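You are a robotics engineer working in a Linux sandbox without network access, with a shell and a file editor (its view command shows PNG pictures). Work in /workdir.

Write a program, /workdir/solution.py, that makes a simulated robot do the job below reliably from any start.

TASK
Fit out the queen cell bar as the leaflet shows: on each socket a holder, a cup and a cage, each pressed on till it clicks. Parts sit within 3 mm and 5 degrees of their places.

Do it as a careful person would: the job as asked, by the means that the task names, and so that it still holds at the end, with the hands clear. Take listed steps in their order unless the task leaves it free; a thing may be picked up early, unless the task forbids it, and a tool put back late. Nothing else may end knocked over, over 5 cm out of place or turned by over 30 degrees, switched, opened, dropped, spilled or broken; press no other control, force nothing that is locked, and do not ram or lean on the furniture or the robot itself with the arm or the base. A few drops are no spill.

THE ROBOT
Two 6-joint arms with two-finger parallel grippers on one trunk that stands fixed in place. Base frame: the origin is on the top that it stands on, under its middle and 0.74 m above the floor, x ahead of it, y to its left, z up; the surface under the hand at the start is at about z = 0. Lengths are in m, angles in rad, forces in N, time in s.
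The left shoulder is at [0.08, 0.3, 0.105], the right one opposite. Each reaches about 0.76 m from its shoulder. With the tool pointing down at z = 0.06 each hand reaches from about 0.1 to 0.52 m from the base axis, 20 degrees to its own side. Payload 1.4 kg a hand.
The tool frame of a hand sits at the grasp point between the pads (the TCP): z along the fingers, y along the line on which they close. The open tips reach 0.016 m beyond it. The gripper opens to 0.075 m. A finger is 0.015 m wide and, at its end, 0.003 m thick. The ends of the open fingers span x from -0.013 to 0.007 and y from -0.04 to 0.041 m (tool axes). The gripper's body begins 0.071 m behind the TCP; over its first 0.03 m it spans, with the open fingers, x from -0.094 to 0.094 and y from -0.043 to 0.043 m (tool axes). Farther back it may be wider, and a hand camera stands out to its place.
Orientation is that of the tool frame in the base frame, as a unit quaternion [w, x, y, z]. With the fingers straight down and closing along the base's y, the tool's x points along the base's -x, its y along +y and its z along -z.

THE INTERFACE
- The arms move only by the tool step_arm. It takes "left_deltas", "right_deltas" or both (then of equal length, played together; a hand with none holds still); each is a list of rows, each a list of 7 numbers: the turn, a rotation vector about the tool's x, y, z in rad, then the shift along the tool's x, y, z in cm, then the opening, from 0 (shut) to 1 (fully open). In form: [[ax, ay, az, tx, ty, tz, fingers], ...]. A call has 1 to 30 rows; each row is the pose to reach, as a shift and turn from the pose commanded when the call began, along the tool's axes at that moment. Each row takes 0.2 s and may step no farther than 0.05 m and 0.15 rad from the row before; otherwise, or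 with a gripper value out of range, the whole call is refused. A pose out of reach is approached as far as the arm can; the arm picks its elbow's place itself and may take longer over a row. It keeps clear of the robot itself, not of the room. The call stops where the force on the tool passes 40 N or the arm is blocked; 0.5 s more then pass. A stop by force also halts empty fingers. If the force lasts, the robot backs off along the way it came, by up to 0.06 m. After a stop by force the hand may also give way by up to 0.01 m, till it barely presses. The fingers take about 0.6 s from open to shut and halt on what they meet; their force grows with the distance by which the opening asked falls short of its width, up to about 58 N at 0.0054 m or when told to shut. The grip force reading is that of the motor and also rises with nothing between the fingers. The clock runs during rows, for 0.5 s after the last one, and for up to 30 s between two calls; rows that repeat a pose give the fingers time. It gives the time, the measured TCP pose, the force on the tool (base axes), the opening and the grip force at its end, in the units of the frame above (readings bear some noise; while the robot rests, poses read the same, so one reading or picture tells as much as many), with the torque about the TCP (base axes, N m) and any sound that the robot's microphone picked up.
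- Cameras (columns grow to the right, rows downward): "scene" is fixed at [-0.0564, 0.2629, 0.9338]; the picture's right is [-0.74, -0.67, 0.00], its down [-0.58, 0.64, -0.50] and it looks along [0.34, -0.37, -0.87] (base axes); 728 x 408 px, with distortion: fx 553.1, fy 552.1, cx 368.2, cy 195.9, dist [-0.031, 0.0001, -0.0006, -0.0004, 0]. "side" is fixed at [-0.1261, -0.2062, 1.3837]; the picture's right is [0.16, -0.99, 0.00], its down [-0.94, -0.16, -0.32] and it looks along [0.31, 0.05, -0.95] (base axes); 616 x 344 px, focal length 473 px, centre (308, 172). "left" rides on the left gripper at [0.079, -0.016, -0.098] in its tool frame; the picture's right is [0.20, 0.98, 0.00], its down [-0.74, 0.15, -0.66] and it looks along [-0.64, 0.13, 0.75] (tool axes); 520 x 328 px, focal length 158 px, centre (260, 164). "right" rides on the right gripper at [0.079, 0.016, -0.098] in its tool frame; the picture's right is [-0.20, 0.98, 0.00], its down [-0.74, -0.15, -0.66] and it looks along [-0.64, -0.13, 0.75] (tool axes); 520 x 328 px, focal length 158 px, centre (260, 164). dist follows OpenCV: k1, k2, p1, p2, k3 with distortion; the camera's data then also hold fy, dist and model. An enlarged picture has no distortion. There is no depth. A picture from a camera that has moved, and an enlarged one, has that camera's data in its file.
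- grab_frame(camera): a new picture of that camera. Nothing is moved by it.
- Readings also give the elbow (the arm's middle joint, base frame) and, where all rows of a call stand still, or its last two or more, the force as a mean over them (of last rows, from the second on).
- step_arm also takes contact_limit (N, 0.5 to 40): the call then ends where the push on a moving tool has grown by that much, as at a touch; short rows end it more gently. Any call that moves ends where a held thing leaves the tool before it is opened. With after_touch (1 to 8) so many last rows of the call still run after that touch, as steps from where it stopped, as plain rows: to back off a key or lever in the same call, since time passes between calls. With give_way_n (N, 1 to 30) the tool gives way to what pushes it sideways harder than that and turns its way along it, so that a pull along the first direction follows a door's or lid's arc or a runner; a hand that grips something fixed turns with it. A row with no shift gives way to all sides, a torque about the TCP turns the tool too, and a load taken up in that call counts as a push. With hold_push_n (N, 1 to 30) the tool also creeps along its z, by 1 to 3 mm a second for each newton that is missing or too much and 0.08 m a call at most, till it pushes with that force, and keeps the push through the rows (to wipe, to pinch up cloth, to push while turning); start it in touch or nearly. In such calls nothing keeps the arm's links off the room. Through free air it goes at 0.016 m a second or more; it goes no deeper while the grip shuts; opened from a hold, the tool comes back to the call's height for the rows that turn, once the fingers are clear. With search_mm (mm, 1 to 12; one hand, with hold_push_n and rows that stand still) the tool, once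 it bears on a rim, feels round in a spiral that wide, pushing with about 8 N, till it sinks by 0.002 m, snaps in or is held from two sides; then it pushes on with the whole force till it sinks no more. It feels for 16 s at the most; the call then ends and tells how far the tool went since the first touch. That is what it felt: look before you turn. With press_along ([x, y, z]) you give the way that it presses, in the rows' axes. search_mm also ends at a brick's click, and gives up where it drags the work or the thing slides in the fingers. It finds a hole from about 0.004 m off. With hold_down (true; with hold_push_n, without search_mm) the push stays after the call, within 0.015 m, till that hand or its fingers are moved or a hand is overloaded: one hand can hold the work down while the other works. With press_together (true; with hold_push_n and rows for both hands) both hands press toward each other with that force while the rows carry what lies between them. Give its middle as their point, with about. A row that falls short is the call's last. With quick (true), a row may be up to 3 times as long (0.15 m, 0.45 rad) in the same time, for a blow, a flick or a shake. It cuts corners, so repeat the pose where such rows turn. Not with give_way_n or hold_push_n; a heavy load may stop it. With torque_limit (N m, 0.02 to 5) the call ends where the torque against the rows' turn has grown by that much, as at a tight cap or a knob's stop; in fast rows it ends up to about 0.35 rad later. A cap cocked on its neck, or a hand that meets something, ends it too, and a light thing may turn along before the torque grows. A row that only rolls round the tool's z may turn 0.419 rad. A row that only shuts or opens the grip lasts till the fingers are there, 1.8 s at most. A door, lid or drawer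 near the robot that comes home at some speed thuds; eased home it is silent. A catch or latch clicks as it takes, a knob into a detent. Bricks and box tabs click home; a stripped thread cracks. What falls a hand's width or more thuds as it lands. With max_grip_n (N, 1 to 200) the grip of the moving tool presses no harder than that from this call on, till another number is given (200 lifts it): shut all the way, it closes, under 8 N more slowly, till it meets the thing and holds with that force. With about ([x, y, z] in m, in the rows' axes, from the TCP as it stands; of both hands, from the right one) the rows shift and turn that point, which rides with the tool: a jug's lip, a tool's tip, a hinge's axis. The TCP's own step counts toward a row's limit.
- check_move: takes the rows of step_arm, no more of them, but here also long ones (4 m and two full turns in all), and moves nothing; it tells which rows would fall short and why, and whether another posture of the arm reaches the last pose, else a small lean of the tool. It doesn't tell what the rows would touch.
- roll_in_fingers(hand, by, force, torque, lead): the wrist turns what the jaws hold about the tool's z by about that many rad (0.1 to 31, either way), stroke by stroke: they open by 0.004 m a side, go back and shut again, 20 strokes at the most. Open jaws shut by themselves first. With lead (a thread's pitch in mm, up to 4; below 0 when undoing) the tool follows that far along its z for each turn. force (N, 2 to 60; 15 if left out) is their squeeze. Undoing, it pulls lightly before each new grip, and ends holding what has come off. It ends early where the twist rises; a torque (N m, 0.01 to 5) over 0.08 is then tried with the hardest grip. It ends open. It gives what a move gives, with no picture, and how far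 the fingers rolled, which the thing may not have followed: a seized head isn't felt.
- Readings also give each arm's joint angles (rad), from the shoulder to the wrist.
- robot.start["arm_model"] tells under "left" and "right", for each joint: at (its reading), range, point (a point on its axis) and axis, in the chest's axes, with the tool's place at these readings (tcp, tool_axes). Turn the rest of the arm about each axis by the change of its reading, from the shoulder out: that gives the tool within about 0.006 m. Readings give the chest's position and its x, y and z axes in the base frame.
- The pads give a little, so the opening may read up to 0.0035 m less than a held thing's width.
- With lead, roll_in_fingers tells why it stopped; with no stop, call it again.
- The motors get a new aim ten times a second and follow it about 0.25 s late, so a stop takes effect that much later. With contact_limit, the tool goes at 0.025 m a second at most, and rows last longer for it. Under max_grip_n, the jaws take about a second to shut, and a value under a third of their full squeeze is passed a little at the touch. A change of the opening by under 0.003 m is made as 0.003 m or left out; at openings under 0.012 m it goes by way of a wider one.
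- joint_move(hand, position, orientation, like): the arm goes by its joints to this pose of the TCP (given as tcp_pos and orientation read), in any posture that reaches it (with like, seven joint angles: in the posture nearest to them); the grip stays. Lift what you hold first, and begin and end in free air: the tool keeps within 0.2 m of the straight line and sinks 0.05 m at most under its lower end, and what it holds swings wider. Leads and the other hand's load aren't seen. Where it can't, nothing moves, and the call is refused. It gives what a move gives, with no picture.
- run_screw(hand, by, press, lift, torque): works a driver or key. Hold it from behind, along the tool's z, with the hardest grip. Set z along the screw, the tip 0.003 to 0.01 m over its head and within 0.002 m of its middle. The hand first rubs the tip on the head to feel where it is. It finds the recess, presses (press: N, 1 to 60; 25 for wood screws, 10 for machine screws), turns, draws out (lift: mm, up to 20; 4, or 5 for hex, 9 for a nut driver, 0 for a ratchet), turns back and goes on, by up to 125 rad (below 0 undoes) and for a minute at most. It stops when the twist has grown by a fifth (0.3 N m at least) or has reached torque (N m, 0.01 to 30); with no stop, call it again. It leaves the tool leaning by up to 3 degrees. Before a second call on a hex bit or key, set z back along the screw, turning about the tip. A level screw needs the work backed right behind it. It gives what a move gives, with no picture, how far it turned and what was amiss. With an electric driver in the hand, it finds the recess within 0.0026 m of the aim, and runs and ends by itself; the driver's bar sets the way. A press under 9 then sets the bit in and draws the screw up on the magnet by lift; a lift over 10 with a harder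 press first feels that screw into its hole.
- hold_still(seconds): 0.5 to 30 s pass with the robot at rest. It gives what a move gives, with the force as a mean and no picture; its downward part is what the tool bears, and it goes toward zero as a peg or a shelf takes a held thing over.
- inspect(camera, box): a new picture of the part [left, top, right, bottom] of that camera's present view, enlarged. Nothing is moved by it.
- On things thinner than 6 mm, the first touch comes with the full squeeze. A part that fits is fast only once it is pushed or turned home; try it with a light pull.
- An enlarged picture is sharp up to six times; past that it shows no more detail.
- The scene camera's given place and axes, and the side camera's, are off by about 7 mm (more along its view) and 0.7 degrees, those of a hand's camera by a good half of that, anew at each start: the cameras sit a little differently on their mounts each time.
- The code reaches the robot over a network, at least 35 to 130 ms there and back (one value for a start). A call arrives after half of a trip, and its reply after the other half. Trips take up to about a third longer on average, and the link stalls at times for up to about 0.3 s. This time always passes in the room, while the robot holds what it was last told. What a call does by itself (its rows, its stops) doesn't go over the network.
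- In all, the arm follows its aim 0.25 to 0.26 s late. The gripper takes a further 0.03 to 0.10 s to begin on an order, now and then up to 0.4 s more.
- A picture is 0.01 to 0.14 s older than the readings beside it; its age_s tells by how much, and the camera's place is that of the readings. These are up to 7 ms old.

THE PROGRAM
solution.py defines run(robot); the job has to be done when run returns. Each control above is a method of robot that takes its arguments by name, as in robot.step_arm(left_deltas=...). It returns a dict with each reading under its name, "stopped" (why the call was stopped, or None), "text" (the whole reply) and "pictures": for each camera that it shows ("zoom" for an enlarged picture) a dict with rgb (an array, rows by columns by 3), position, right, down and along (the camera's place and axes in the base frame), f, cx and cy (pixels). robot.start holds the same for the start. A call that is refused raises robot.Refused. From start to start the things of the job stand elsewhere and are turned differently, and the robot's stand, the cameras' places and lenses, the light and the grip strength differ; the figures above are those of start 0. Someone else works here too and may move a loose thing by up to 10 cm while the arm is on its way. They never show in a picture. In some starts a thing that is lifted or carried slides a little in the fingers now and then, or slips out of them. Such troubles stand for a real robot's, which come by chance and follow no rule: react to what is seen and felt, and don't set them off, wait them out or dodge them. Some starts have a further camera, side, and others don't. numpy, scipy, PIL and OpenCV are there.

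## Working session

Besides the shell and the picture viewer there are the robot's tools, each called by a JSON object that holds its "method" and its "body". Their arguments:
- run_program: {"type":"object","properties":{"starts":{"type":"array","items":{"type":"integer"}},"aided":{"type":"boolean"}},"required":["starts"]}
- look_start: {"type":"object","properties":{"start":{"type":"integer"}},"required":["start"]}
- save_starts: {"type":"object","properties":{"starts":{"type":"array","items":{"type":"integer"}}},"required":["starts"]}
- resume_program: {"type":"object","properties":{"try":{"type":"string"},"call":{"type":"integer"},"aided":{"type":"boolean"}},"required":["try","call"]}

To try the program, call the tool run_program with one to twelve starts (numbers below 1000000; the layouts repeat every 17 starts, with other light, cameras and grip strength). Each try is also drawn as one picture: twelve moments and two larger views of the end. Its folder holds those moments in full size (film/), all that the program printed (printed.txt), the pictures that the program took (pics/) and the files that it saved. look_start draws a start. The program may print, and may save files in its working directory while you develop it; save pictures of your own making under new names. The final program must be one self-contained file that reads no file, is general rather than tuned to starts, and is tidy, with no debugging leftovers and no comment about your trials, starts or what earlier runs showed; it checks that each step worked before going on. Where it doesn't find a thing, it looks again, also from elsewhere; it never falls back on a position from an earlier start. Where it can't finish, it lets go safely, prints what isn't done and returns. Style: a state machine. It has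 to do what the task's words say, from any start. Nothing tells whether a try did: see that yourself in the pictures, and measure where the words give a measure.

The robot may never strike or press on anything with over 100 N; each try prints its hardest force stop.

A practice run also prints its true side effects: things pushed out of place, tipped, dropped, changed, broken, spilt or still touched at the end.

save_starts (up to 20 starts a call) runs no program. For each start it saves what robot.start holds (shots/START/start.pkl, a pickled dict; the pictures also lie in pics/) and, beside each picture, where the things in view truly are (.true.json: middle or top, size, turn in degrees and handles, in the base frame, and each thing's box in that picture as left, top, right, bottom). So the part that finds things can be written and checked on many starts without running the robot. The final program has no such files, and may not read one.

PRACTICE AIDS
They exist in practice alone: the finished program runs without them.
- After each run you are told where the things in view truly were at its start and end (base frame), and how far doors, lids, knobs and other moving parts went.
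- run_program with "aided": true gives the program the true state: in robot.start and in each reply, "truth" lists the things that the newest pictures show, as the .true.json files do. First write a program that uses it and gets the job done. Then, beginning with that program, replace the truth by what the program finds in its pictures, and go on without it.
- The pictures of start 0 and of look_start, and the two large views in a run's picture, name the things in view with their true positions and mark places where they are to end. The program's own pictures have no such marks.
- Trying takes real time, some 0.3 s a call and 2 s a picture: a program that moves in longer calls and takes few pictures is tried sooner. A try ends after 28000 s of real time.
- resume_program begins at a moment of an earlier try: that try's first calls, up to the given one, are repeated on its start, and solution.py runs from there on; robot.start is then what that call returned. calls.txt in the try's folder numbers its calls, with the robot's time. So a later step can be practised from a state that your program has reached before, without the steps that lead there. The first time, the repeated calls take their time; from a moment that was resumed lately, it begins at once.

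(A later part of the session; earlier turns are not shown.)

```bash
cd /workdir; cat src/b_vision.py
```

```text
# ---------------------------------------------------------------- pictures

class View:
    """A white-balanced picture of a hand camera, with the state of the arm that took it."""

    def __init__(self, picture, white, chain, q, lag, gap):
        self.pixels, self.white = picture["rgb"], white
        self.f, self.centre = float(picture["f"]), np.array([picture["cx"], picture["cy"]]) - 0.5
        self.size = np.array(self.pixels.shape[1::-1])
        self.chain, self.q, self.lag, self.gap = chain, q, lag, gap
        self.layers = {}
        self.update()

    def update(self):
        self.tcp, self.tool = self.chain.pose(self.q, self.lag)
        place, axes = self.chain.mount()
        self.place, self.axes = self.tcp + self.tool @ place, self.tool @ axes

    def around(self, point, margin=0.055):
        """The part of this view that lies within margin (m) of a point."""
        uv, depth = self.project(point)
        pad = 1.3 * margin * self.f / depth
        low = np.clip(uv - pad, 0, self.size - 8).astype(int)
        high = np.clip(uv + pad, low + 8, self.size).astype(int)
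        part = copy.copy(self)
        part.pixels, part.layers = self.pixels[low[1]:high[1], low[0]:high[0]], {}
        part.centre, part.size = self.centre - low, high - low
        return part

    def project(self, points):
        local = (points - self.place) @ self.axes
        depth = np.maximum(local[..., 2], 1e-4)
        return local[..., :2] / depth[..., None] * self.f + self.centre, depth

    def rays(self, uv):
        xy = (np.asarray(uv, float) - self.centre) / self.f
        return np.concatenate([xy, np.ones_like(xy[..., :1])], -1) @ self.axes.T

    def on_plane(self, uv, z):
        ray = self.rays(uv)
        return self.place + ray * ((z - self.place[2]) / np.minimum(ray[..., 2:], -1e-6))

    def inside(self, uv, margin=2):
        return np.all((uv > margin) & (uv < self.size - 1 - margin), axis=-1)

    def hidden_by_hand(self, points, margin=0.0007):
        """Which points the gripper covers, or has just beside them in the picture."""
        eye, local = self.tool.T @ (self.place - self.tcp), (points - self.tcp) @ self.tool
        rays = unit(local - eye)
        reach = (np.arange(0.007 + margin - 1e-5, -0.05, -0.0015) - eye[0]) / np.minimum(rays[:, :1], -1e-3)
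        return in_fingers(eye + rays[:, None] * reach[..., None], self.gap, margin).any(1)

    def layer(self, name):
        if name not in self.layers:
            if name == "rgb":
                image = cv2.GaussianBlur(self.pixels.astype(np.float32), (0, 0), 0.8) / self.white
            else:
                image = LAYERS[name](self.layer("rgb"))
            self.layers[name] = image.astype(np.float32)
        return self.layers[name]

    def sample(self, image, uv, outside=0):
        uv = uv.astype(np.float32)
        flat = uv.reshape(len(uv), -1, 2)
        values = cv2.remap(image, flat[..., 0], flat[..., 1], cv2.INTER_LINEAR, borderValue=outside)
        return values.reshape(uv.shape[:-1] + image.shape[2:])


def chroma(rgb):
    """Log red/green and log blue/green: what colour is left once the light is taken out."""
    logs = np.log(rgb + 1.0)
    return logs[..., 0] - logs[..., 1], logs[..., 2] - logs[..., 1]


def ramp(value, zero, one):
    return np.clip((value - zero) / (one - zero), 0, 1)


def is_table(rgb):
    return ramp(chroma(rgb)[0], -0.05, -0.11)


def is_cup(rgb):
    u, v = chroma(rgb)
    return ramp(u, 0.19, 0.29) * ramp(u + 0.9 * v, 0.07, 0.13)


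def is_cage(rgb):
    u, v = chroma(rgb)
    return ramp(v, -0.28, -0.38) * ramp(u, -0.06, -0.02)


def is_cream(rgb):
    u, v = chroma(rgb)
    return (ramp(u, -0.07, -0.02) * ramp(u, 0.17, 0.12) * ramp(v, -0.38, -0.3)
            * np.maximum(ramp(v, -0.03, -0.07) * ramp(rgb[..., 1], 95, 125), ramp(rgb[..., 1], 225, 245)))


def is_wood(rgb):
    u, v = chroma(rgb)
    return ramp(u, 0.08, 0.14) * ramp(v, -0.36, -0.3) * ramp(rgb[..., 1], 200, 170) * (1 - is_cup(rgb))


def not_grey(rgb):
    u, v = chroma(rgb)
    return 80 * ramp(np.hypot(u, v), 0.03, 0.2) + 0.7 * np.clip(rgb[..., 1], 60, 190)


def strokes(rgb):
    """The way that edges run, whichever side of them is the brighter."""
    logs = cv2.GaussianBlur(np.log(rgb + 20), (0, 0), 1.0)
    doubled = ((cv2.Sobel(logs, -1, 1, 0) + 1j * cv2.Sobel(logs, -1, 0, 1)) ** 2).sum(-1)
    return np.dstack([doubled.real, doubled.imag]) / (np.abs(doubled)[..., None] + 0.01)


LAYERS = {
    "table": is_table, "cup": is_cup, "cage": is_cage, "holder": is_cream, "wood": is_wood,
    "red": lambda rgb: 0.6 * (rgb[..., 0] - rgb[..., 1]) + 120 * chroma(rgb)[0],
    "cream": lambda rgb: 1.2 * rgb[..., 0] - 0.5 * rgb[..., 2],
    "orange": lambda rgb: rgb[..., 0] - rgb[..., 2],
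    "bright": lambda rgb: 0.6 * rgb[..., 0] + 0.4 * rgb[..., 1],
    "dark grey": lambda rgb: -not_grey(rgb), "strokes": strokes,
}


# ---------------------------------------------------------------- shapes
# A shape's edges(eye) gives, in its own frame, points on the edges that are seen from eye,
# the direction of the edge at each, and the way across it in which the shape's layer falls.

class Round:
    """A thing that is round about its axis, which points upward when it is fitted (mm).

    seat is the height of its middle over the table when it is fitted. rings are the edges that show
    within its outline when an end faces up: (end, height, radius, 1 if brighter inside, whole or near half).
    """

    def __init__(self, name, layer, contrast, profile, bore, seat, rings=()):
        self.name, self.layer, self.contrast, self.rings = name, layer, contrast, rings
        self.profile = np.array(profile) / 1000      # (height over the middle, radius)
        self.bore, self.seat = bore / 1000, seat / 1000
        self.length, self.radius = np.ptp(self.profile[:, 0]), self.profile[:, 1].max()

    def lowest(self, axis):
        """How far the part reaches below its middle."""
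        rise = axis[..., 2:]
        return (np.sqrt(np.maximum(1 - rise ** 2, 0)) * self.profile[:, 1] - rise * self.profile[:, 0]).max(-1)

    def in_outline(self, local, eye):
        """Which lines of sight through these points (own frame) meet the part."""
        ray = local - eye
        flat = np.maximum((ray[:, :2] ** 2).sum(1), 1e-12)
        rise = np.where(np.abs(ray[:, 2]) < 1e-9, 1e-9, ray[:, 2])
        nearest = -(ray[:, :2] @ eye[:2]) / flat
        hit = np.zeros(len(local), bool)
        for (h0, r0), (h1, r1) in zip(self.profile, self.profile[1:]):
            ends = (h0 - eye[2]) / rise, (h1 - eye[2]) / rise
            for t in (np.clip(nearest, np.minimum(*ends), np.maximum(*ends)), *ends):
                p = eye + ray * t[:, None]
                hit |= np.hypot(p[:, 0], p[:, 1]) < np.interp(p[:, 2], [h0, h1], [r0, r1])
        return hit

    def edges(self, eye, up):
        ring = heading(np.arange(0, 2 * np.pi, np.pi / 28))
        around = np.cross(UP, ring)
        rows = []
        for height, radius in self.profile:
            rim = ring * radius + UP * height
            across = unit(np.cross(around, rim - eye))
            rows += [np.hstack([rim, around, across]), np.hstack([rim, around, -across])]
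        bearing, distance = np.arctan2(eye[1], eye[0]), np.hypot(eye[0], eye[1])
        for (h0, r0), (h1, r1) in zip(self.profile, self.profile[1:]):
            if r0 == r1 and distance > r0:
                heights = np.linspace(h0 + 0.0008, h1 - 0.0008, int(np.sqrt((h1 - h0) * 12000)))
                for sign in (1, -1):
                    out = heading(bearing + sign * np.arccos(r0 / distance))
                    rows.append([np.r_[out * r0 + UP * h, UP, out] for h in heights])
        rows = np.vstack(rows)
        rows = rows[~self.in_outline(rows[:, :3] + rows[:, 6:] * 0.00008, eye)
                    & self.in_outline(rows[:, :3] - rows[:, 6:] * 0.0003, eye)]
        rings = [row for row in self.rings if row[0] * up[2] > 0.8 and row[0] * eye[2] > 0.3 * distance]
        if rings and self is CUP:     # a standing cup's side mirrors the table
            rows = rows[:0]
        for _, height, radius, sign, whole in rings:
            rim = np.hstack([(ring * radius + UP * height) / 1000, around, ring * sign])
            rows = np.vstack([rows, rim[whole | (ring @ eye > 0.3 * distance)]])
        return rows


class Kind(Round):
    """A kind of part, and how it is handled (mm, degrees, N).

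    attitudes: the tilts at which it can rest on the table, each with a factor for its likelihood.
    tips: height of the fingertips over the table when it stands, and when it lies.
    offsets: how far from its middle a lying one may be taken.
    least_tilt, most_lean: limits of the tool's tilt, and of its own lean, when it is stood up.
    entry: how far over its seat it meets what it goes onto.
    """

    def __init__(self, *shape, attitudes, tips, offsets, least_tilt, most_lean, entry, squeeze):
        super().__init__(*shape)
        self.attitudes = [(np.radians(tilt), favour) for tilt, favour in attitudes.items()]
        self.tips, self.offsets, self.entry = np.array(tips) / 1000, np.array(offsets) / 1000, entry / 1000
        self.least_tilt, self.most_lean, self.squeeze = np.radians(least_tilt), np.radians(most_lean), squeeze


STUD = Round("stud", "bright", 25, [(-3.75, 8.15), (2.9, 8.15), (3.75, 7.4)], 0.0, 30.25)
HOLDER = Kind("holder", "cream", 30, [(-8, 11.75), (2.8, 11.75), (2.801, 9.2), (7, 9.2), (8, 8.3)], 6.1, 35.0,
              [(1, 8, 6.5, -1, True), (1, 7.3, 9.0, 1, False), (1, 2.8, 9.2, -1, False), (1, 2.8, 11.75, 1, False),
               (-1, -8, 8.8, -1, True), (-1, -8, 11.75, 1, False)],
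              attitudes={0: 1.4, 180: 1.1, 90: 1.0, 122: 1.0},
              tips=(2.2, 3.0), offsets=(2,), least_tilt=-38, most_lean=15, entry=7.0, squeeze=50)
CUP = Kind("cup", "red", 40, [(-7.2, 4.85), (-6.2, 5.9), (7.2, 5.9)], 4.5, 45.0,
           [(1, 7.2, 4.6, -1, True), (1, 7.2, 5.9, 1, True), (-1, -6.4, 5.7, 1, True)],
           attitudes={0: 1.05, 180: 0.95, 90: 1.0},
           tips=(7.5, 0.7), offsets=(3.5,), least_tilt=-38, most_lean=15, entry=5.2, squeeze=40)
CAGE = Kind("cage", "orange", 50, [(-33, 11.45), (31.5, 11.45), (33, 9.5)], 9.7, 70.8,
            attitudes={0: 1.0, 90: 1.0},
            tips=(48.0, 4.5), offsets=(8, 22, -22), least_tilt=-52, most_lean=5, entry=5.2, squeeze=50)
KINDS = (HOLDER, CUP, CAGE)


class Bar:
    """The pale wood that shows between the dark socket plates.

    Its frame has x along the bar and its origin on the wood under the given socket.
    """

    name, layer, contrast = "bar", "bright", 55
    PITCH, HALF_LENGTH, HALF_WIDTH, PLATE = 0.056, 0.168, 0.0118, 0.015
    TOP, PLATE_HEIGHT = 0.024, 0.0024
    CRADLE = np.array([0.2, 0.03])       # half its length and width
    SOCKETS = (np.arange(5) - 2) * PITCH

    def __init__(self, socket=2):
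        self.origin = self.SOCKETS[socket]

    def edges(self, eye, up):
        rows, width = [], np.linspace(-0.01, 0.01, 12)
        for sign in (-1, 1):
            for x in self.SOCKETS + sign * self.PLATE - self.origin:
                z = self.PLATE_HEIGHT if (x - eye[0]) * sign > 0 else 0.0
                rows += [(x, y, z, 0, 1, 0, -sign, 0, 0) for y in width]
            for gap in (np.arange(6) - 2.5) * self.PITCH - self.origin:
                rows += [(gap + x, sign * self.HALF_WIDTH, 0, 1, 0, 0, 0, sign, 0) for x in width]
            rows += [(sign * self.HALF_LENGTH - self.origin, y, 0, 0, 1, 0, sign, 0, 0) for y in width]
        return np.array(rows, float)


class Fingers:
    """The outer outline of the fingers at one opening (tool frame)."""

    name, layer, contrast = "fingers", "dark grey", 40

    def __init__(self, gap):
        self.gap = gap

    def edges(self, eye, up):
        rows = []
        for sign in (-1, 1):
            for z in np.arange(0.014, -0.028, -0.0015):
                flare = 0.17 if z > -0.0103 else 0.4
                rows.append((0.0065, sign * (self.gap / 2 + finger_thickness(z)), z, 0, sign * flare, -1, 0, sign, 0))
            rows += [(0.0065, sign * (self.gap / 2 + y), 0.0162, 0, 1, 0, 0, 0, 1)
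                     for y in np.linspace(0.0008, 0.002, 8)]
        return np.array(rows, float)


# ---------------------------------------------------------------- fitting a shape to its edges

def visible_edges(view, shape, centre, axes, blockers=()):
    """Edge points that show in a view: in the room, in the picture, and their normals there."""
    rows = shape.edges(axes.T @ (view.place - centre), axes[2])
    points, along, across = centre + rows[:, :3] @ axes.T, rows[:, 3:6] @ axes.T, rows[:, 6:] @ axes.T
    uv, depth = view.project(points)
    keep = view.inside(uv) & (depth > 0.02)
    if keep.any() and not isinstance(shape, Fingers):
        keep[keep] = ~view.hidden_by_hand(points[keep])
    for part in blockers:
        frame, sight = frame_of(part.axis), points - view.place
        near = np.linalg.norm(np.cross(unit(sight), part.centre - view.place), axis=1) < part.kind.length + 0.005
        for shift in (-0.0008, 0.0008) if (keep & near).any() else ():
            keep &= ~part.kind.in_outline((points + across * shift - part.centre) @ frame,
                                          (view.place - part.centre) @ frame)
    points, along, across, uv = points[keep], along[keep], across[keep], uv[keep]
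    normals = unit(view.project(points + along * 1e-4)[0] - uv)[:, ::-1] * [1, -1]
    normals *= np.sign(((view.project(points + across * 1e-4)[0] - uv) * normals).sum(1))[:, None]
    return points, uv, normals


def edge_image(view, shape, axes, scale):
    """The layer that a shape's edges show in; a cage's mesh is filled in."""
    if shape is not CAGE:
        return view.layer("cream" if shape is CUP and is_standing(axes[:, 2]) else shape.layer)
    size = 2 * int(0.0019 * scale + 0.5) + 1
    key = ("filled", size)
    if key not in view.layers:
        disc = cv2.getStructuringElement(cv2.MORPH_ELLIPSE, (size, size))
        view.layers[key] = cv2.morphologyEx(view.layer(shape.layer), cv2.MORPH_CLOSE, disc)
    return view.layers[key]


def best_match(view, shape, poses, reach, blockers=(), frame=np.eye(3)):
    """Try each pose at every shift within reach (m, along the axes of frame).

    Gives (score, centre, axes) of the one with the most contrast across its edges.
    """
    reach = np.broadcast_to(reach, 3)
    scale = view.f / view.project(poses[0][0])[1]
    step = max(0.0005, 1.2 / scale, reach.max() / 10)
    counts = np.rint(reach / step).astype(int)
    grid = np.mgrid[tuple(slice(-n, n + 1) for n in counts)].reshape(3, -1).T
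    shifts = grid * step @ frame.T
    seen = np.ascontiguousarray((shifts @ view.axes).T, np.float32)
    cost = 0.05 * ((grid / np.maximum(counts, 1)) ** 2).sum(1)
    image = cv2.GaussianBlur(edge_image(view, shape, poses[0][1], scale), (0, 0), 0.3 * step * scale) / shape.contrast
    best = (-1.0, *poses[0])
    for centre, axes in poses:
        points, _, normals = visible_edges(view, shape, centre, axes, blockers)
        if len(points) < 12:
            continue
        few = np.linspace(0, len(points) - 1, min(len(points), 90)).astype(int)
        x, y, z = ((points[few] - view.place) @ view.axes).T.astype(np.float32)[..., None] + seen[:, None]
        zoom = view.f / np.maximum(z, 0.01)
        u, v = x * zoom + float(view.centre[0]), y * zoom + float(view.centre[1])
        du, dv = (normals[few] * max(scale * step, 1.5)).T.astype(np.float32)[..., None]
        inner, outer = (cv2.remap(image, u + k * du, v + k * dv, cv2.INTER_LINEAR, borderValue=np.nan) for k in (-1, 1))
        scores = np.nansum(np.tanh(inner - outer), 0) / (len(few) + 7) - cost
        k = scores.argmax()
        if scores[k] > best[0]:
            best = (float(scores[k]), centre + shifts[k], axes)
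    return best


def edge_offsets(view, image, uv, normals, reach):
    """How far along each normal the image falls most steeply, and by how much it falls there."""
    steps = np.arange(-np.ceil(reach) - 4, np.ceil(reach) + 4.1, 0.5)
    lines = uv[:, None] + normals[:, None] * steps[None, :, None]
    sideways = normals[:, None, ::-1] * [1, -1]
    profiles = sum(view.sample(image, np.clip(lines + sideways * k, 0, view.size - 1)) for k in (-1, 0, 1)) / 3
    fall = -ndimage.gaussian_filter1d(profiles, 1.6, axis=1, order=1, mode="nearest") * 8
    peaks = (fall[:, 1:-1] >= fall[:, :-2]) & (fall[:, 1:-1] > fall[:, 2:]) & (np.abs(steps[1:-1]) <= reach)
    merit = np.where(peaks, np.sqrt(np.maximum(fall[:, 1:-1], 0)) * np.exp(-(steps[1:-1] / reach) ** 2), 0)
    k, i = merit.argmax(1) + 1, np.arange(len(uv))
    a, b, c = fall[i, k - 1], fall[i, k], fall[i, k + 1]
    fraction = np.clip(0.5 * (a - c) / np.minimum(a - 2 * b + c, -1e-6), -1, 1)
    return steps[k] + 0.5 * fraction, np.where(merit.max(1) > 0, b, 0)


def belief(shift, turn, frame=np.eye(3)):
    """Information matrix of a pose from its spreads along and about a frame's axes."""
    info = np.zeros((6, 6))
    info[:3, :3] = frame @ np.diag(np.broadcast_to(shift, 3) ** -2.0) @ frame.T
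    info[3:, 3:] = frame @ np.diag(np.broadcast_to(turn, 3) ** -2.0) @ frame.T
    return info


class Fit:
    """A pose refined on the edges in one or more views.

    support is the share of the visible edge points that lie on an edge in the picture.
    """

    def __init__(self, views, shape, centre, axes, info, blockers=(), expected=None, reach=0.0015):
        expected = centre if expected is None else expected
        self.views, self.shape, self.centre, self.axes = views, shape, centre, axes
        self.support, self.count, self.info = 0.0, 0, info
        for span in (reach, 0.7 * reach, 0.0008, 0.0006, 0.0005):
            terms = [term for term in (self.measure(view, span, blockers) for view in views) if term]
            if not terms:
                self.support = 0.0
                return
            J, miss, weight, tolerance = (np.concatenate(column) for column in zip(*terms))
            moved = np.r_[self.centre - expected, rotvec(self.axes @ axes.T)]
            step = np.zeros(6)
            for loose in (3.0, 1.5, 1.0, 1.0):
                w = weight / (1 + ((miss - J @ step) / (loose * tolerance)) ** 2) ** 2
                self.info = info + (J.T * w) @ J
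                step = np.linalg.solve(self.info, (J.T * w) @ miss - info @ moved)
            self.centre, self.axes = self.centre + step[:3], rot(step[3:]) @ self.axes
        self.count = len(miss)
        self.support = float(np.mean((weight > 0) & (np.abs(miss - J @ step) < tolerance)))

    @property
    def axis(self):
        return self.axes[:, 2]

    def measure(self, view, span, blockers):
        points, uv, normals = visible_edges(view, self.shape, self.centre, self.axes, blockers)
        if len(points) < 10:
            return None
        depth = view.project(points)[1]
        scale = view.f / np.median(depth)
        image = edge_image(view, self.shape, self.axes, scale)
        miss, fall = edge_offsets(view, image, uv, normals, max(2.0, span * scale))
        slant = (normals * (uv - view.centre)).sum(1) / view.f
        by_shift = np.column_stack([normals, -slant]) @ view.axes.T * (view.f / depth)[:, None]
        J = np.hstack([by_shift, np.cross(points - self.centre, by_shift)])
        noise = np.hypot(0.4, 0.00008 * scale)
        weight = (fall > 7) * ramp(fall, 0, 25) * min(1.0, 30 / len(points)) / noise ** 2
        return J, miss, weight, np.full(len(miss), 2.2 * noise)
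```

```bash
cd /workdir; cat src/e_finding.py
```

```text
# ---------------------------------------------------------------- finding the bar and the parts

class Part:
    """A part in the room or in a tool's frame.

    evidence tells how surely its axis points to its top, tries how often it went down on each
    socket without a click.
    """

    def __init__(self, kind, centre, axis, evidence=0.0):
        self.kind, self.centre, self.axis, self.evidence = kind, centre, axis, evidence
        self.tries = np.zeros(len(Bar.SOCKETS))

    @property
    def ends(self):
        """Its foot and its top."""
        return self.centre + np.outer([-0.5, 0.5], self.axis) * self.kind.length

    @property
    def cylinder(self):
        return np.r_[self.centre, self.axis, self.kind.length / 2, self.kind.radius]

    def at(self, centre, axis):
        """The same part in another pose."""
        part = copy.copy(self)
        part.centre, part.axis = centre, axis
        return part

    def in_tool(self, p, R):
        return self.at(R.T @ (self.centre - p), R.T @ self.axis)

    def in_room(self, p, R):
        return self.at(p + R @ self.centre, R @ self.axis)


class Mosaic:
    """What a set of views shows of the table, laid on the plan."""

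    def __init__(self, views):
        self.views, self.qualities = views, []
        self.free = np.zeros(Plan.SHAPE, np.float32)
        colours, pale, weights = 0.0, 0.0, np.full((2,) + Plan.SHAPE, 1e-3, np.float32)
        for view in views:
            layers, quality = from_above(view, [kind.name for kind in KINDS], 0.008)
            colours, weights[0] = colours + quality * np.array(layers), weights[0] + quality
            self.qualities.append((255 * quality).astype(np.uint8))
            layers, quality = from_above(view, ["holder"], Bar.TOP)
            pale, weights[1] = pale + quality * layers[0], weights[1] + quality
            layers, quality = from_above(view, ["table"], 0.0)
            self.free = np.maximum(self.free, layers[0] * (quality > 0.02))
            view.layers.clear()
        self.bulky = cv2.morphologyEx((self.free < 0.5).astype(np.uint8), cv2.MORPH_OPEN, Plan.disc(0.05)) > 0
        self.colours, self.pale = dict(zip(KINDS, colours / weights[0])), pale / weights[1]

    def views_of(self, point, count):
        """The views that show a point best."""
        merits = [quality[Plan.cell(point)] / np.linalg.norm(view.place - point)
                  for view, quality in zip(self.views, self.qualities)]
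        return [self.views[k].around(point) for k in np.argsort(merits)[::-1][:count] if merits[k] > 0]

    def bar(self):
        """The bar's fit, from its row of pale patches with table on either side; or None."""
        best = (0.0, None, None)
        for angle in np.radians(np.arange(-180, 0, 3)):
            along, across = stencil(angle, 0.19)
            gaps = np.abs(along % Bar.PITCH - Bar.PITCH / 2) < Bar.PITCH / 2 - Bar.PLATE
            patches = gaps & (along < Bar.HALF_LENGTH) & (across < Bar.HALF_WIDTH)
            dark = ~patches & (along < 0.19) & (across < 0.024)
            score = mean_under(self.pale, patches / patches.sum() - 1.5 * dark / dark.sum())
            cell = np.unravel_index(score.argmax(), Plan.SHAPE)
            if score[cell] > best[0]:
                best = (score[cell], Plan.place(cell, Bar.TOP), spun(angle, 2))
        if best[0] < 0.15:
            return None
        views = sorted(self.views, key=lambda view: np.linalg.norm(view.place - best[1]))[:5]
        fit = Fit(views, Bar(), best[1], best[2], belief([0.006, 0.006, 0.003], [0.003, 0.003, 0.05]), reach=0.004)
        for view in views:
            view.layers.clear()
        return fit if fit.support > 0.3 else None

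    def candidates(self, kind):
        """Places of the right colour and size for a kind of part, with the way that it may lie."""
        colour, found = self.colours[kind], []
        shapes = [(0.0, 0.0)] + [(a, kind.length / 2) for a in np.radians(np.arange(0, 180, 10)) if kind is CAGE]
        scores = []
        for angle, half in shapes:
            along, across = stencil(angle, half + kind.radius + 0.012)
            beyond = np.maximum(along - half, across - kind.radius) if half else np.hypot(along, across) - kind.radius
            inner, ring = beyond < -0.001, (beyond > 0.004) & (beyond < 0.011)
            scores.append(mean_under(colour, inner / inner.sum() - 1.5 * ring / ring.sum())
                          + 0.2 * mean_under(self.free, ring / ring.sum()))
        which, score = np.argmax(scores, 0), np.max(scores, 0) * ~self.bulky
        while score.max() > 0.3 and len(found) < 12:
            cell = np.unravel_index(score.argmax(), Plan.SHAPE)
            angle, half = shapes[which[cell]]
            found.append((Plan.place(cell, 0.0), angle if half else None))
            Plan.draw(score, found[-1][0], heading(angle) * half, kind.radius + 0.004, 0)
        return found

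    def parts(self, kinds, bar, blockers=()):
        """The parts of these kinds that are not on the bar, the largest first."""
        parts = []
        for kind in sorted(kinds, key=lambda kind: -kind.length):
            for place, angle in self.candidates(kind):
                views = self.views_of(place + UP * kind.radius, 3)
                on_bar = np.all(np.abs((place - bar.centre) @ bar.axes)[:2] < [Bar.HALF_LENGTH + 0.02, Bar.HALF_WIDTH])
                part = None if on_bar or not views else recognise(views, kind, place, 0.006, angle, blockers)
                if part and cylinder_distance(part.centre, [other.cylinder for other in parts]) > 0.3 * kind.radius:
                    parts.append(part)
        return parts


def stencil(angle, radius):
    """Distances along and across a line through the middle of a square of plan cells."""
    n = int(radius / Plan.CELL + 0.5)
    x, y = np.mgrid[-n:n + 1, -n:n + 1] * Plan.CELL
    return np.abs(x * np.cos(angle) + y * np.sin(angle)), np.abs(y * np.cos(angle) - x * np.sin(angle))


def mean_under(image, weights):
    return cv2.filter2D(image, -1, weights.astype(np.float32), borderType=cv2.BORDER_CONSTANT)


def recognise(views, kind, place, reach, angle=None, blockers=()):
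    """The part that rests near place, standing or lying; None if there is none."""
    ground = place * [1, 1, 0] + UP * max(0.0, place[2] - kind.length / 2)
    full = np.arange(0, (2 if kind is HOLDER else 1) * np.pi, np.pi / 12)
    angles = full if angle is None else angle + np.array([0.0, -0.15, 0.15])
    best, fits = 0.0, []
    for tilt, favour in kind.attitudes:
        axes = np.sin(tilt) * heading(angles if abs(np.cos(tilt)) < 0.9 else np.zeros(1)) + np.cos(tilt) * UP
        poses, trials = [(ground + UP * kind.lowest(axis), frame_of(axis)) for axis in axes], []
        for view in views:
            trials.append(match_at_rest(view, kind, poses, reach, blockers))
            if trials[-1][0] > 1.3:
                poses = [(poses[0][0], trials[-1][1].axes)]
        merit = favour * sum(merit for merit, _ in trials)
        if merit > best:
            best, fits = merit, [fit for merit, fit in trials if merit > 1.05 and fit.support > 0.55]
    fits = [fit for fit in fits if colour_share(fit.views[0], kind, fit.centre, fit.axis) > 0.15 + 0.15 * fit.axis[2] ** 2]
    if not fits:
        return None
    axis = fits[0].axis
    evidence = 1.0 if kind is HOLDER else sum(top_evidence(fit) * np.sign(fit.axis @ axis) for fit in fits)
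    return Part(kind, np.median([fit.centre for fit in fits], 0), axis if evidence >= 0 else -axis, abs(evidence))


def match_at_rest(view, kind, poses, reach, blockers):
    """(merit, fit) of the best of these resting poses; a lying cage may also slope."""
    height = poses[0][0][2]
    score, centre, axes = best_match(view, kind, poses, [reach, reach, 0.004], blockers)
    if kind is CAGE and abs(axes[2, 2]) < 0.5:
        poses = [(centre + UP * abs(slope) * 0.03, axes @ rot([turn, slope, 0]))
                 for turn in (0, -0.08, 0.08) for slope in (0, -0.1, 0.1, -0.22, 0.22)]
        score, centre, axes = best_match(view, kind, poses, 0.004, blockers)
    if score < 0.2:
        return 0.0, None
    slope = 0.06 if kind is CAGE else 0.03
    fit = Fit([view], kind, centre, axes, belief([0.01, 0.01, 0.003], [slope, slope, 0.2]), blockers,
              expected=np.r_[centre[:2], height])
    return score + fit.support, fit


def colour_share(view, kind, centre, axis):
    """How much of a part's middle has the part's colour in a view."""
    spread = np.mgrid[-2:3, -2:3].reshape(2, -1).T / 2
    sideways = unit(np.cross(axis, centre - view.place))
    points = centre + spread @ [0.35 * kind.length * axis, 0.7 * kind.radius * sideways]
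    points = points[~view.hidden_by_hand(points)]
    return view.sample(view.layer(kind.name), view.project(points)[0]).mean() if len(points) else 0.0


def top_evidence(fit):
    """From -1 to 1, positive if the fit's axis points to the part's top: a cup's open end, a cage's closed one."""
    view, kind, axis = fit.views[0], fit.shape, fit.axis
    end = np.sign((view.place - fit.centre) @ axis)
    middle = fit.centre + axis * end * kind.length / 2
    radii = np.r_[np.array([0.25, 0.5, 0.72]) * kind.bore, (kind.bore + kind.radius) / 2 - 0.0001]
    face = (radii[:, None, None] * heading(np.arange(0, 2 * np.pi, np.pi / 12))).reshape(-1, 3)
    points = middle + face @ frame_of(axis).T
    uv, depth = view.project(points)
    shown = view.inside(uv) & ~view.hidden_by_hand(points)
    rim = np.arange(len(face)) >= 72
    if (shown & ~rim).sum() < 36 or (shown & rim).sum() < 8:
        return 0.0
    size = kind.bore * view.f / depth.mean() * abs(unit(view.place - middle) @ axis)
    light = np.log(view.sample(cv2.GaussianBlur(view.layer("rgb")[..., 0], (0, 0), 0.1 + size / 24), uv) + 1)
    if is_standing(axis):
        hollow = (np.median(light[shown & rim]) - np.median(light[shown & ~rim])) / 0.16
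    else:
        plane, inner = face[shown & ~rim] + UP, light[shown & ~rim]
        shading = plane @ np.linalg.lstsq(plane, inner, rcond=None)[0]
        hollow = np.ptp(np.percentile([inner, inner - shading], [8, 92], axis=1), axis=0).min() / (0.04 if kind is CUP else 0.085)
    DEV_H[:] = [size, hollow]  # DEV
    return float(end * ramp(size, 1.5, 12.0) * np.clip(np.log(max(hollow, 0.1)) * 1.5, -1, 1) * (1 if kind is CUP else -1))
DEV_H = [0, 0]  # DEV


def slide_between(before, now, held):
    """How far a held part has slid along its axis from one view to another; None if it looks otherwise."""
    if held.kind is CAGE:     # its mesh repeats itself, so its outline tells more
        part = held.in_room(now.tcp, now.tool)
        frame = frame_of(part.axis)
        score, centre, _ = best_match(now, CAGE, [(part.centre, frame)], [0.0005, 0.0005, 0.007], frame=frame)
        DEV_H[:] = [score, 0, (centre - part.centre) @ part.axis * 1e3]  # DEV
        return (centre - part.centre) @ part.axis if score > 0.5 else None
    part, reach = held.in_room(before.tcp, before.tool), held.kind.length / 2 + 1.6 * held.kind.radius
    grid = np.mgrid[-reach:reach:0.0003, -held.kind.radius:held.kind.radius:0.0005].reshape(2, -1).T
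    points, frame = part.centre + grid @ [part.axis, before.tool[:, 1]], frame_of(part.axis)
    shown = held.kind.in_outline((points - part.centre) @ frame / 1.06, (before.place - part.centre) @ frame / 1.06)
    points = points[shown & before.inside(before.project(points)[0]) & ~before.hidden_by_hand(points, 0.0012)]
    pattern = before.sample(before.layer("strokes"), before.project(points)[0])
    slides = np.arange(-0.006, 0.0101, 0.0002)
    moved = now.tcp + ((points - before.tcp) @ before.tool + slides[:, None, None] * held.axis) @ now.tool.T
    likeness = (now.sample(now.layer("strokes"), now.project(moved)[0]) * pattern).sum((1, 2)) / (pattern ** 2).sum()
    best = np.argmax(likeness - 5 * np.abs(slides))
    DEV_H[:] = [likeness[best], likeness[np.abs(slides - slides[best]) > 0.0015].max(), slides[best] * 1e3]  # DEV
    return slides[best] if likeness[best] > 0.3 else None


def fine_calibration(chains, mosaic, bar, parts):
    """Improve the arms' errors, and the places of the bar and the parts, on their edges in every view."""
    adjustment = Adjustment(chains)
    for part in parts:
        rest = part.kind.lowest(part.axis)
        mark = adjustment.add_mark(part.kind.name, np.r_[part.centre[:2], rest], 0.004 if part.kind is CAGE else 0.001)
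        for view in mosaic.views_of(part.centre, 8):
            score, centre, axes = best_match(view, part.kind, [(part.centre, frame_of(part.axis))], [0.014, 0.014, 0.004])
            fit = Fit([view], part.kind, centre, axes, belief(0.006, 0.06))
            if score > 0.35 and fit.support > 0.8:
                adjustment.add_sighting(view, mark, fit.centre, 0.003, 0.03 if part.kind is CAGE else 1.0)
    sockets = bar.centre + np.outer(Bar.SOCKETS, bar.axes[:, 0])
    marks = [adjustment.add_mark("socket", np.r_[place[:2], Bar.TOP], 0.0005) for place in sockets]
    for view in mosaic.views:
        shown = view.inside(view.project(sockets)[0], 20) & ~view.hidden_by_hand(sockets)
        shown &= unit(sockets - view.place)[:, 2] < -0.55
        if shown.sum() > 1:
            score, centre, axes = best_match(view, Bar(), [(bar.centre, bar.axes)], [0.014, 0.014, 0.008])
            fit = Fit([view], Bar(), centre, axes, belief(0.006, 0.02), reach=0.003)
            for k in np.flatnonzero(shown & (score > 0.3) & (fit.support > 0.6)):
                adjustment.add_sighting(view, marks[k], fit.centre + fit.axes[:, 0] * Bar.SOCKETS[k], 0.003, 0.02)
        view.layers.clear()
    adjustment.solve(5)
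    for view in mosaic.views:
        view.update()
    for part, mark in zip(parts, adjustment.marks):
        part.centre = mark["place"]
    return adjustment
```

```bash
cd /workdir; cat src/f_room.py src/g_planner.py
```

```text
# ---------------------------------------------------------------- the room

def hand_spheres(chain, gap, held=None):
    """The gripper, and the part that it holds, as rows of (x, y, z, radius) in the tool frame."""
    rows = []
    for z in (0.0145, 0.006, -0.004, -0.015, -0.028, -0.045):
        r = finger_thickness(z) / 2
        rows += [(x, side * (gap / 2 + r), z, r)
                 for x in np.linspace(0.007 - r, finger_back(z) + 1.4 * r, 3) for side in (-1, 1)]
    rows += [(x, y, -0.071, 0.010) for x in (0.0, -0.03, -0.06, -0.09) for y in (-0.036, 0.0, 0.036)]
    rows += [(x, y, -0.092, 0.018) for x in (-0.008, -0.08) for y in (-0.026, 0.026)]
    rows += [(-0.044, 0.0, z, 0.036) for z in (-0.105, -0.135, -0.165)]
    camera = np.array([0.087, np.sign(chain.given_mount[0][1]) * 0.017, -0.107])
    rows += [(*camera, 0.025), (0.05, camera[1] / 2, -0.115, 0.022), (0.015, 0.0, -0.115, 0.022)]
    if held:
        ends = np.linspace(-1, 1, 4) * (held.kind.length / 2 - 0.7 * held.kind.radius)
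        rows += [(*(held.centre + held.axis * end), held.kind.radius) for end in ends]
    return np.array(rows)


def cylinder(start, end, radius, overhang=0.0):
    return np.r_[(start + end) / 2, unit(end - start), np.linalg.norm(end - start) / 2 + overhang, radius]


def cylinder_distance(points, cylinders):
    """Signed distance from each point to the nearest of these cylinders."""
    if not len(cylinders):
        return np.ones(points.shape[:-1])
    cylinders, flat = np.array(cylinders, np.float32), points.reshape(-1, 3).astype(np.float32)
    centres, axes = cylinders[:, :3], cylinders[:, 3:6]
    along = axes @ flat.T - (centres * axes).sum(1)[:, None]
    square = (flat ** 2).sum(1) - 2 * centres @ flat.T + (centres ** 2).sum(1)[:, None]
    radial = np.sqrt(np.maximum(square - along ** 2, 0)) - cylinders[:, 7:]
    return corner_distance(radial, np.abs(along) - cylinders[:, 6:7]).min(0).reshape(points.shape[:-1])


def corner_distance(a, b):
    """Signed distance to a body from the distances to two of its faces that meet at right angles."""
    return np.sqrt(np.maximum(a, 0) ** 2 + np.maximum(b, 0) ** 2) + np.minimum(np.maximum(a, b), 0)


class Room:
    """The bar with what is on it, the loose parts, and all else that the arms keep clear of."""

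    LOW = 0.022        # height of the cradle and of other flat things
    LEAN = 1.9         # how steeply the leaflet rises behind its foot
    VOXEL = 0.01

    def __init__(self, arms):
        self.arms, self.loose = arms, []
        self.filled = np.zeros(len(Bar.SOCKETS), int)     # how many parts each socket bears

    def chart(self, free, bar):
        """Take the bar's place, and the obstacles from the cells that were seen to be table."""
        self.bar_axes = spun(np.arctan2(bar.axes[1, 0], bar.axes[0, 0]), 2)
        self.sockets = np.r_[bar.centre[:2], Bar.TOP] + np.outer(Bar.SOCKETS, self.bar_axes[:, 0])
        cells = Plan.points(0.0)
        off_bar = np.abs((cells - bar.centre) @ self.bar_axes)[..., :2] - Bar.CRADLE
        blocked = ((free < 0.5) & (off_bar.max(-1) > 0.006)).astype(np.uint8)
        for part in self.loose:
            Plan.draw(blocked, part.centre, part.axis * part.kind.length / 2, part.kind.radius + 0.008, 0)
        blocked = cv2.morphologyEx(blocked, cv2.MORPH_OPEN, Plan.disc(0.007))
        low = (blocked > 0) | (off_bar.max(-1) < 0)
        self.low = (ndimage.distance_transform_edt(~low) - ndimage.distance_transform_edt(low)) * Plan.CELL

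        # What is bulky is tall. Walls go on beside the robot; all else rises from its near edge.
        tall = cv2.morphologyEx(blocked, cv2.MORPH_OPEN, np.ones((33, 33))) > 0
        near = Plan.cell(np.array([0.26, 0.0]))[0]
        tall[:near] = tall[near]
        heights, height = np.zeros(Plan.SHAPE), tall[0] * 1.0
        for row in range(Plan.SHAPE[0]):
            heights[row] = height = (height + self.LEAN * Plan.CELL) * tall[row]
        stride = int(self.VOXEL / Plan.CELL + 0.5)
        heights = ndimage.maximum_filter(heights, (1, 21))[::stride, ::stride]
        self.tall = ndimage.distance_transform_edt(heights[..., None] <= np.arange(55) * self.VOXEL) * self.VOXEL

    def part_on(self, socket, kind):
        return Part(kind, self.sockets[socket] + UP * (kind.seat - Bar.TOP), UP)

    def fitted(self):
        """All that stands on the bar."""
        return [self.part_on(k, kind) for k, count in enumerate(self.filled) for kind in KINDS[:count] or (STUD,)]

    def fixtures(self, arm, socket):
        """The robot's own body, and the stacks on all sockets but the given one."""
        cylinders = [cylinder(np.array([-0.012, 0.0, 0.0]), np.array([-0.012, 0.0, 0.8]), 0.04),
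                     cylinder(np.array([0.005, -0.3, 0.035]), np.array([0.005, 0.3, 0.035]), 0.025)]
        for other in self.arms:
            cylinders.append(cylinder(other.chain.base, other.chain.base + UP * 0.15, 0.043))
            if other is not arm:
                tcp, _, joints, _ = other.chain.true_frames(other.home)
                cylinders += [cylinder(joints[1], joints[2], 0.04, 0.03), cylinder(joints[2], joints[3], 0.045, 0.03),
                              cylinder(joints[3], tcp, 0.1, 0.02)]
        for k, count in enumerate(self.filled):
            top = ((STUD,) + KINDS)[count]
            if k != socket:
                cylinders.append(cylinder(self.sockets[k], self.part_on(k, top).centre + UP * top.length / 2, 0.0115))
        return cylinders

    def distances(self, points, fixtures, ignore=None):
        """From points to the firm things, and to the loose and the low ones."""
        voxels = np.moveaxis(points - np.r_[Plan.CORNER, 0], -1, 0) / self.VOXEL
        firm = ndimage.map_coordinates(self.tall, voxels, order=1, mode="nearest") - 0.008
        parts = [part.cylinder for part in self.loose if part is not ignore]
        low = corner_distance(self.low[Plan.cell(points)], points[..., 2] - self.LOW)
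        return np.minimum(firm, cylinder_distance(points, fixtures)), np.minimum(low, cylinder_distance(points, parts))

    def clearances(self, arm, postures, spheres, ignore=None, socket=None):
        """For each posture: the arm's distance to the table, to firm things and to loose ones."""
        fixtures, results = self.fixtures(arm, socket), [np.zeros((3, 0))]
        radii = np.r_[spheres[:, 3], 0.04, 0.04, 0.035, 0.035, 0.04]
        for first in range(0, len(postures), 100):
            p, R, joints, _ = arm.chain.true_frames(postures[first:first + 100])
            hand = p[:, None] + spheres[:, :3] @ R.swapaxes(1, 2)
            links = np.array([[0, 0, 1], [0, 1, 0], [1 / 3, 2 / 3, 0], [2 / 3, 1 / 3, 0], [1, 0, 0]]) @ joints[:, 2:5]
            points = np.concatenate([hand, links], 1)
            firm, loose = self.distances(points, fixtures, ignore)
            upper, offsets = (joints[:, 2] - joints[:, 1])[:, None], hand - joints[:, 1:2]
            share = np.clip((offsets * upper).sum(-1, keepdims=True) / (upper ** 2).sum(-1, keepdims=True), 0, 1)
            own = np.linalg.norm(offsets - share * upper, axis=-1) - 0.035
            firm[:, :len(spheres)] = np.minimum(firm[:, :len(spheres)], own)
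            results.append((np.array([points[..., 2], firm, loose]) - radii).min(-1))
        return np.hstack(results)

    def route(self, arm, goal, spheres):
        """Postures between which the arm goes straight by its joints to goal; None if there is no way."""
        ends = np.array([arm.q, goal])
        at_ends = self.clearances(arm, ends, spheres).min(0)
        weights = np.array([0.35, 0.35, 0.3, 0.2, 0.18, 0.09])     # m of travel for a rad

        def length(a, b):
            return np.linalg.norm((a - b) * weights, axis=-1)

        def safe(a, b, margin):
            steps = np.linspace(0, 1, int(length(a, b).max() / 0.015) + 3)[:, None, None]
            postures = (a + (b - a) * steps).reshape(-1, 6)
            needed = np.minimum((at_ends[:, None] - 0.004 + 0.25 * length(postures, ends[:, None])).min(0), margin)
            return (self.clearances(arm, postures, spheres).min(0) > needed).reshape(len(steps), -1).all(0)

        if safe(ends[:1], ends[1:], 0.022)[0]:
            return [goal]
        for margin, spread in ((0.022, 0.2), (0.015, 0.35), (0.008, 0.5)):
            stops = []
            for end in ends:
                near = end + RANDOM.normal(0, spread, (250, 6)) * [0.7, 1, 1, 1, 0.7, 1] * RANDOM.uniform(0.4, 1.4, (250, 1))
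                near = near[arm.chain.slack(near) > 0.03]
                room = self.clearances(arm, near, spheres).min(0)
                near = near[np.argsort(length(near, end) - 2.5 * np.minimum(room, 0.06))[:30]]
                stops.append(np.vstack([end, near[safe(end[None], near, margin)]]))
            a, b = np.repeat(stops[0], len(stops[1]), 0), np.tile(stops[1], (len(stops[0]), 1))
            order = np.argsort(length(ends[0], a) + length(a, b) + length(b, goal))
            for batch in (order[:10], order[10:40], RANDOM.permutation(order[40:])[:80]):
                good = batch[safe(a[batch], b[batch], margin)] if len(batch) else []
                if len(good):
                    return [a[good[0]], b[good[0]], goal]
        return None


# ---------------------------------------------------------------- choosing picks and puts

BEARINGS = np.arange(24) * np.pi / 12
TILTS = np.radians([0, 15, -15, 30, -28, 44, -38])
TURNING_TILT = TILTS[5]      # a part taken like this is stood up by tilting the tool the other way
HOVER = 0.045


class Stance:
    """A pose of one arm's tool that is approached from straight above."""

    def __init__(self, arm, p, R, gap, cost, socket=None):
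        self.arm, self.p, self.R, self.gap, self.cost, self.socket = arm, p, R, gap, cost, socket

    @property
    def rise(self):
        return HOVER if self.socket is None else 0.03

    def posture(self, height):
        return self.arm.chain.readings_for(self.p + UP * height, self.R)

    def hover(self):
        return self.posture(self.rise)


def grasp_point(kind, centre, axis, R, gap, offset=0.0):
    """Where the TCP goes to take a part with the tool's axes at R.

    A lying part is taken offset from its middle, toward the camera.
    """
    x, y = R[..., 0], R[..., 1]
    down = unit(y * y[..., 2:] - UP)
    slope = (down * x).sum(-1)
    pad = np.interp(slope, [-0.57, 0, 0.57], [-0.004, 0.0005, 0.006])
    corner = np.maximum((0.007 - pad) * slope, (-0.005 - pad) * slope)
    lying = np.minimum(kind.radius - kind.tips[1], kind.radius - 0.0005 - (gap / 2 + 0.002) * np.abs(y[..., 2]))
    depth = np.where(is_standing(axis), kind.length / 2 - kind.tips[0], lying) - corner
    along = axis * (np.sign((axis * x).sum(-1)) * offset * ~is_standing(axis))[..., None]
    return centre + along + down * depth[..., None] - x * pad[..., None] - R[..., 2] * 0.0165


def tilt_for(held, pitch):
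    """The tool's tilt at which a held part leans by pitch from upright toward the camera."""
    return wrapped(pitch - np.arctan2(held.axis[0], -held.axis[2]))


class Planner:
    """Finds the cheapest next move for one kind of part, in the room as it is now.

    A part goes onto its socket from a standing start, so one that lies is first stood up on a
    free spot; one that can't be stood up as it lies is first laid down another way.
    """

    STEP = 3.0       # what one more pick and put costs

    def __init__(self, room, kind, shunned, tries):
        self.room, self.kind, self.shunned = room, kind, shunned
        self.gap = 2 * kind.radius + 0.012
        self.sockets = np.flatnonzero(room.filled == KINDS.index(kind))
        self.reluctance = 4 * self.STEP * (tries[self.sockets] - tries[self.sockets].min())
        grid = np.mgrid[0.11:0.48:0.028, -0.62:0.62:0.028, 0.008:0.009].reshape(3, -1).T
        space = np.minimum(*room.distances(grid, room.fixtures(room.arms[0], None)))
        self.spots = grid[space > 0.022 + kind.length / 3] * [1, 1, 0]
        self.detour = 2.0 * np.linalg.norm(self.spots[:, None] - room.sockets[self.sockets], axis=-1).min(1)

    def rate(self, arm, p, R, gap, rise=HOVER, ignore=None, socket=None):
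        """The cost of each of these poses, from what it comes near; infinite where it can't be taken."""
        postures = arm.chain.readings_for(np.array([p, p + UP * rise]), R)
        slack = arm.chain.slack(postures).min(0)
        cost, reached = np.full(len(p), np.inf), slack > 0.035
        spheres = hand_spheres(arm.chain, gap)
        table, firm, loose = self.room.clearances(arm, postures[0, reached], spheres, ignore, socket)
        cost[reached] = (ramp(slack[reached], 0.2, 0.03) + 1.5 * ramp(firm, 0.02, 0) + ramp(loose, 0.007, 0)
                         + 8 * ramp(loose, 0, -0.006) + np.where((table > -0.001) & (firm > 0) & (loose > -0.008), 0, np.inf))
        for other, posture, barred in self.shunned:
            if other is arm:
                distance = np.linalg.norm(postures[1, reached] - posture, axis=1)
                cost[reached] += (np.where(distance < 0.07, np.inf, np.exp(-(distance / 0.3) ** 2)) if barred
                                  else 3 * np.exp(-(distance / 0.2) ** 2))
        return cost

    def insertion(self, arm, held):
        """The best way to press a held part onto a socket."""
        tilt, best = tilt_for(held, 0.0), Stance(arm, None, None, None, np.inf)
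        if not TILTS.min() - 0.1 < tilt < TILTS.max() or abs(held.axis[1]) > 0.1:
            return best
        R = tool_axes(BEARINGS, tilt)
        view = 0.6 * np.abs(heading(BEARINGS) @ self.room.bar_axes[:, 0])
        stances = []
        for socket, reluctance in zip(self.sockets, self.reluctance):
            p = self.room.part_on(socket, self.kind).centre - R @ held.centre
            cost = self.rate(arm, p, R, self.gap, 0.03, socket=socket) + view + 12 * max(abs(tilt) - 0.07, 0)
            stances.append(Stance(arm, p[cost.argmin()], R[cost.argmin()], self.gap, cost.min() + reluctance, socket))
        best = min(stances, key=lambda stance: stance.cost)
        if self.kind is CAGE and best.cost < np.inf:      # it may have to be tried on every socket
            costs = np.array([stance.cost for stance in stances])[self.reluctance == 0]
            best.cost += np.minimum(np.maximum(costs - best.cost, 0), self.STEP).mean()
        return best

    def usual_grip(self, axis, tilt):
        part, R = Part(self.kind, np.zeros(3), axis), tool_axes(0.0, tilt)
        return part.in_tool(grasp_point(self.kind, part.centre, axis, R, self.gap, self.kind.offsets[0]), R)

    def over_spots(self, arm, held, tilt, spots):
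        """Poses, by spot and bearing, in which a held part rests on the table; and their costs."""
        R = tool_axes(BEARINGS, tilt)
        p = spots[:, None] + UP * self.kind.lowest(R[0] @ held.axis) - R @ held.centre
        spheres = hand_spheres(arm.chain, self.gap)
        short = max(0.0, (spheres[:, 3] - spheres[:, :3] @ R[0, 2]).max() - p[0, 0, 2])
        p[..., 2] += short
        cost = self.rate(arm, p.reshape(-1, 3), np.tile(R, (len(spots), 1, 1)), self.gap).reshape(p.shape[:2])
        return p, R, cost + (150 * short if short < 0.007 else np.inf)

    @cached_property
    def from_standing(self):
        """What it costs to fit a part that stands on each spot."""
        costs = []
        for arm in self.room.arms:
            grips = [self.usual_grip(UP, tilt) for tilt in TILTS]
            fits = np.array([self.insertion(arm, grip).cost for grip in grips])
            picks = {k: self.over_spots(arm, grips[k], TILTS[k], self.spots)[2].min(1) + abs(TILTS[k])
                     for k in np.argsort(fits)[:1 if fits[0] < 2 else 3] if fits[k] < np.inf}
            if picks:
                costs.append(np.min([pick + fits[k] for k, pick in picks.items()], 0))
                if 0 not in picks:
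                    costs.append(self.over_spots(arm, grips[0], 0.0, self.spots)[2].min(1) + self.STEP + costs[-1].min())
        return np.min(costs + [np.full(len(self.spots), np.inf)], 0) + self.detour

    @cached_property
    def from_lying(self):
        """The same for a part that lies on each spot with its top toward each bearing."""
        grip = self.usual_grip(heading(0.0), TURNING_TILT)
        return np.min([self.over_spots(arm, grip, TURNING_TILT, self.spots)[2] + TURNING_TILT
                       + self.standing_up(arm, grip).cost for arm in self.room.arms], 0) + self.detour[:, None]

    def best_spot(self, arm, held, tilt, ahead):
        """The best put on the table at this tilt, given the cost ahead by spot and bearing."""
        best = Stance(arm, None, None, self.gap, np.inf)
        order = np.argsort(ahead.min(1))
        for first in range(0, len(order), 30):
            spots = order[first:first + 30]
            if ahead[spots[0]].min() + self.STEP + 0.3 >= best.cost:
                break
            p, R, cost = self.over_spots(arm, held, tilt, self.spots[spots])
            cost += ahead[spots] + self.STEP
            spot, bearing = np.unravel_index(cost.argmin(), cost.shape)
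            if cost.min() < best.cost:
                best = Stance(arm, p[spot, bearing], R[bearing], self.gap, cost.min())
        return best

    def standing_tilt(self, held):
        """The tilt at which to stand a held part on the table, and how far from upright it is then."""
        tilt = np.clip(tilt_for(held, 0.0), self.kind.least_tilt, TURNING_TILT)
        return tilt, angle_between(tool_axes(0.0, tilt) @ held.axis, UP)

    def standing_up(self, arm, held):
        tilt, lean = self.standing_tilt(held)
        if lean > self.kind.most_lean:
            return Stance(arm, None, None, None, np.inf)
        return self.best_spot(arm, held, tilt, self.from_standing[:, None] + 3 * lean)

    def laying_down(self, arm, held):
        tilts = np.radians(np.arange(-38, 45, 2))
        slopes = np.abs((tool_axes(0.0, tilts) @ held.axis)[:, 2])
        k = np.argmin(slopes + 0.02 * np.abs(tilts))
        if slopes[k] > 0.45:
            return Stance(arm, None, None, None, np.inf)
        axis = tool_axes(0.0, tilts[k]) @ held.axis
        turn = int(np.rint(np.arctan2(axis[1], axis[0]) / BEARINGS[1]))
        return self.best_spot(arm, held, tilts[k], np.roll(self.from_lying, -turn, 1))

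    def put(self, arm, held, may_insert=True):
        """The best place for a held part; its cost includes all that is still to do with the part."""
        best = self.insertion(arm, held) if may_insert else Stance(arm, None, None, None, np.inf)
        for steps, way in enumerate((self.standing_up, self.laying_down), 1):
            if best.cost > steps * self.STEP and len(self.spots):
                best = min(best, way(arm, held), key=lambda stance: stance.cost)
        return best

    def grasps(self, arm, part):
        """The ways in which an arm can take a part, the cheapest for each way of holding it."""
        kind, toward = self.kind, np.arctan2(part.axis[1], part.axis[0])
        if is_standing(part.axis):
            families = [(BEARINGS, 2 * kind.radius, 0.0, 0.0, [0.0])]
        else:
            leans = np.radians([0, 10, -10, 18, -18])
            families = [([toward + turn], 2 * kind.radius, offset, 0.6 * (k > 0), leans)
                        for turn in (0, np.pi) for k, offset in enumerate(kind.offsets)]
            if kind is CUP:
                families.append(([toward + np.pi / 2, toward - np.pi / 2], kind.length, 0.0, 1.5, [0.0]))
        stances = []
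        for bearings, width, offset, extra, leans in families:
            bearing, lean, tilt = (a.ravel() for a in np.meshgrid(bearings, leans, TILTS))
            R = Rotation.from_rotvec(np.outer(lean, part.axis)).as_matrix() @ tool_axes(bearing, tilt)
            for gap, narrow in ((width + 0.012, 0.0), (width + 0.006, 0.7)):
                p = grasp_point(kind, part.centre, part.axis, R, gap, offset * np.where((tilt > 0.6) | (kind is CAGE), 1, 0))
                cost = self.rate(arm, p, R, gap, ignore=part) + np.maximum(tilt, -2 * tilt)
                cost += np.abs(lean) * 0.05 / kind.radius
                for k in np.arange(len(TILTS)) + len(TILTS) * cost.reshape(-1, len(TILTS)).argmin(0):
                    if cost[k] < np.inf:
                        stances.append(Stance(arm, p[k], R[k], gap, cost[k] + extra + narrow))
        return stances

    def least_ahead(self, held):
        """A lower bound on what put() costs."""
        tilt, lean = self.standing_tilt(held)
        if lean > self.kind.most_lean:
            return 2 * self.STEP + 1.2
        return min(12 * max(abs(tilt) + lean - 0.07, 0), self.STEP + 0.3 + 3 * lean)

    def pick(self, parts, active):
        """(part, stance) of the best pick, or None; the arm that is out already is preferred."""
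        options = []
        for part in parts:
            for arm in self.room.arms:
                for stance in self.grasps(arm, part):
                    stance.cost += 0.5 * (arm is not active) + np.linalg.norm(stance.p - arm.pose()[0])
                    held = part.in_tool(stance.p, stance.R)
                    options.append((stance.cost + self.least_ahead(held), part, stance, held))
        best, least, known = None, np.inf, {}
        for bound, part, stance, held in sorted(options, key=lambda option: option[0]):
            if bound + 0.5 > least:
                break
            key = (stance.arm.side, *np.rint(held.axis * 8), np.rint(held.centre @ held.axis / 0.008))
            if key not in known:
                known[key] = self.put(stance.arm, held).cost
            if stance.cost + known[key] < least:
                best, least = (part, stance), stance.cost + known[key]
        return best
```

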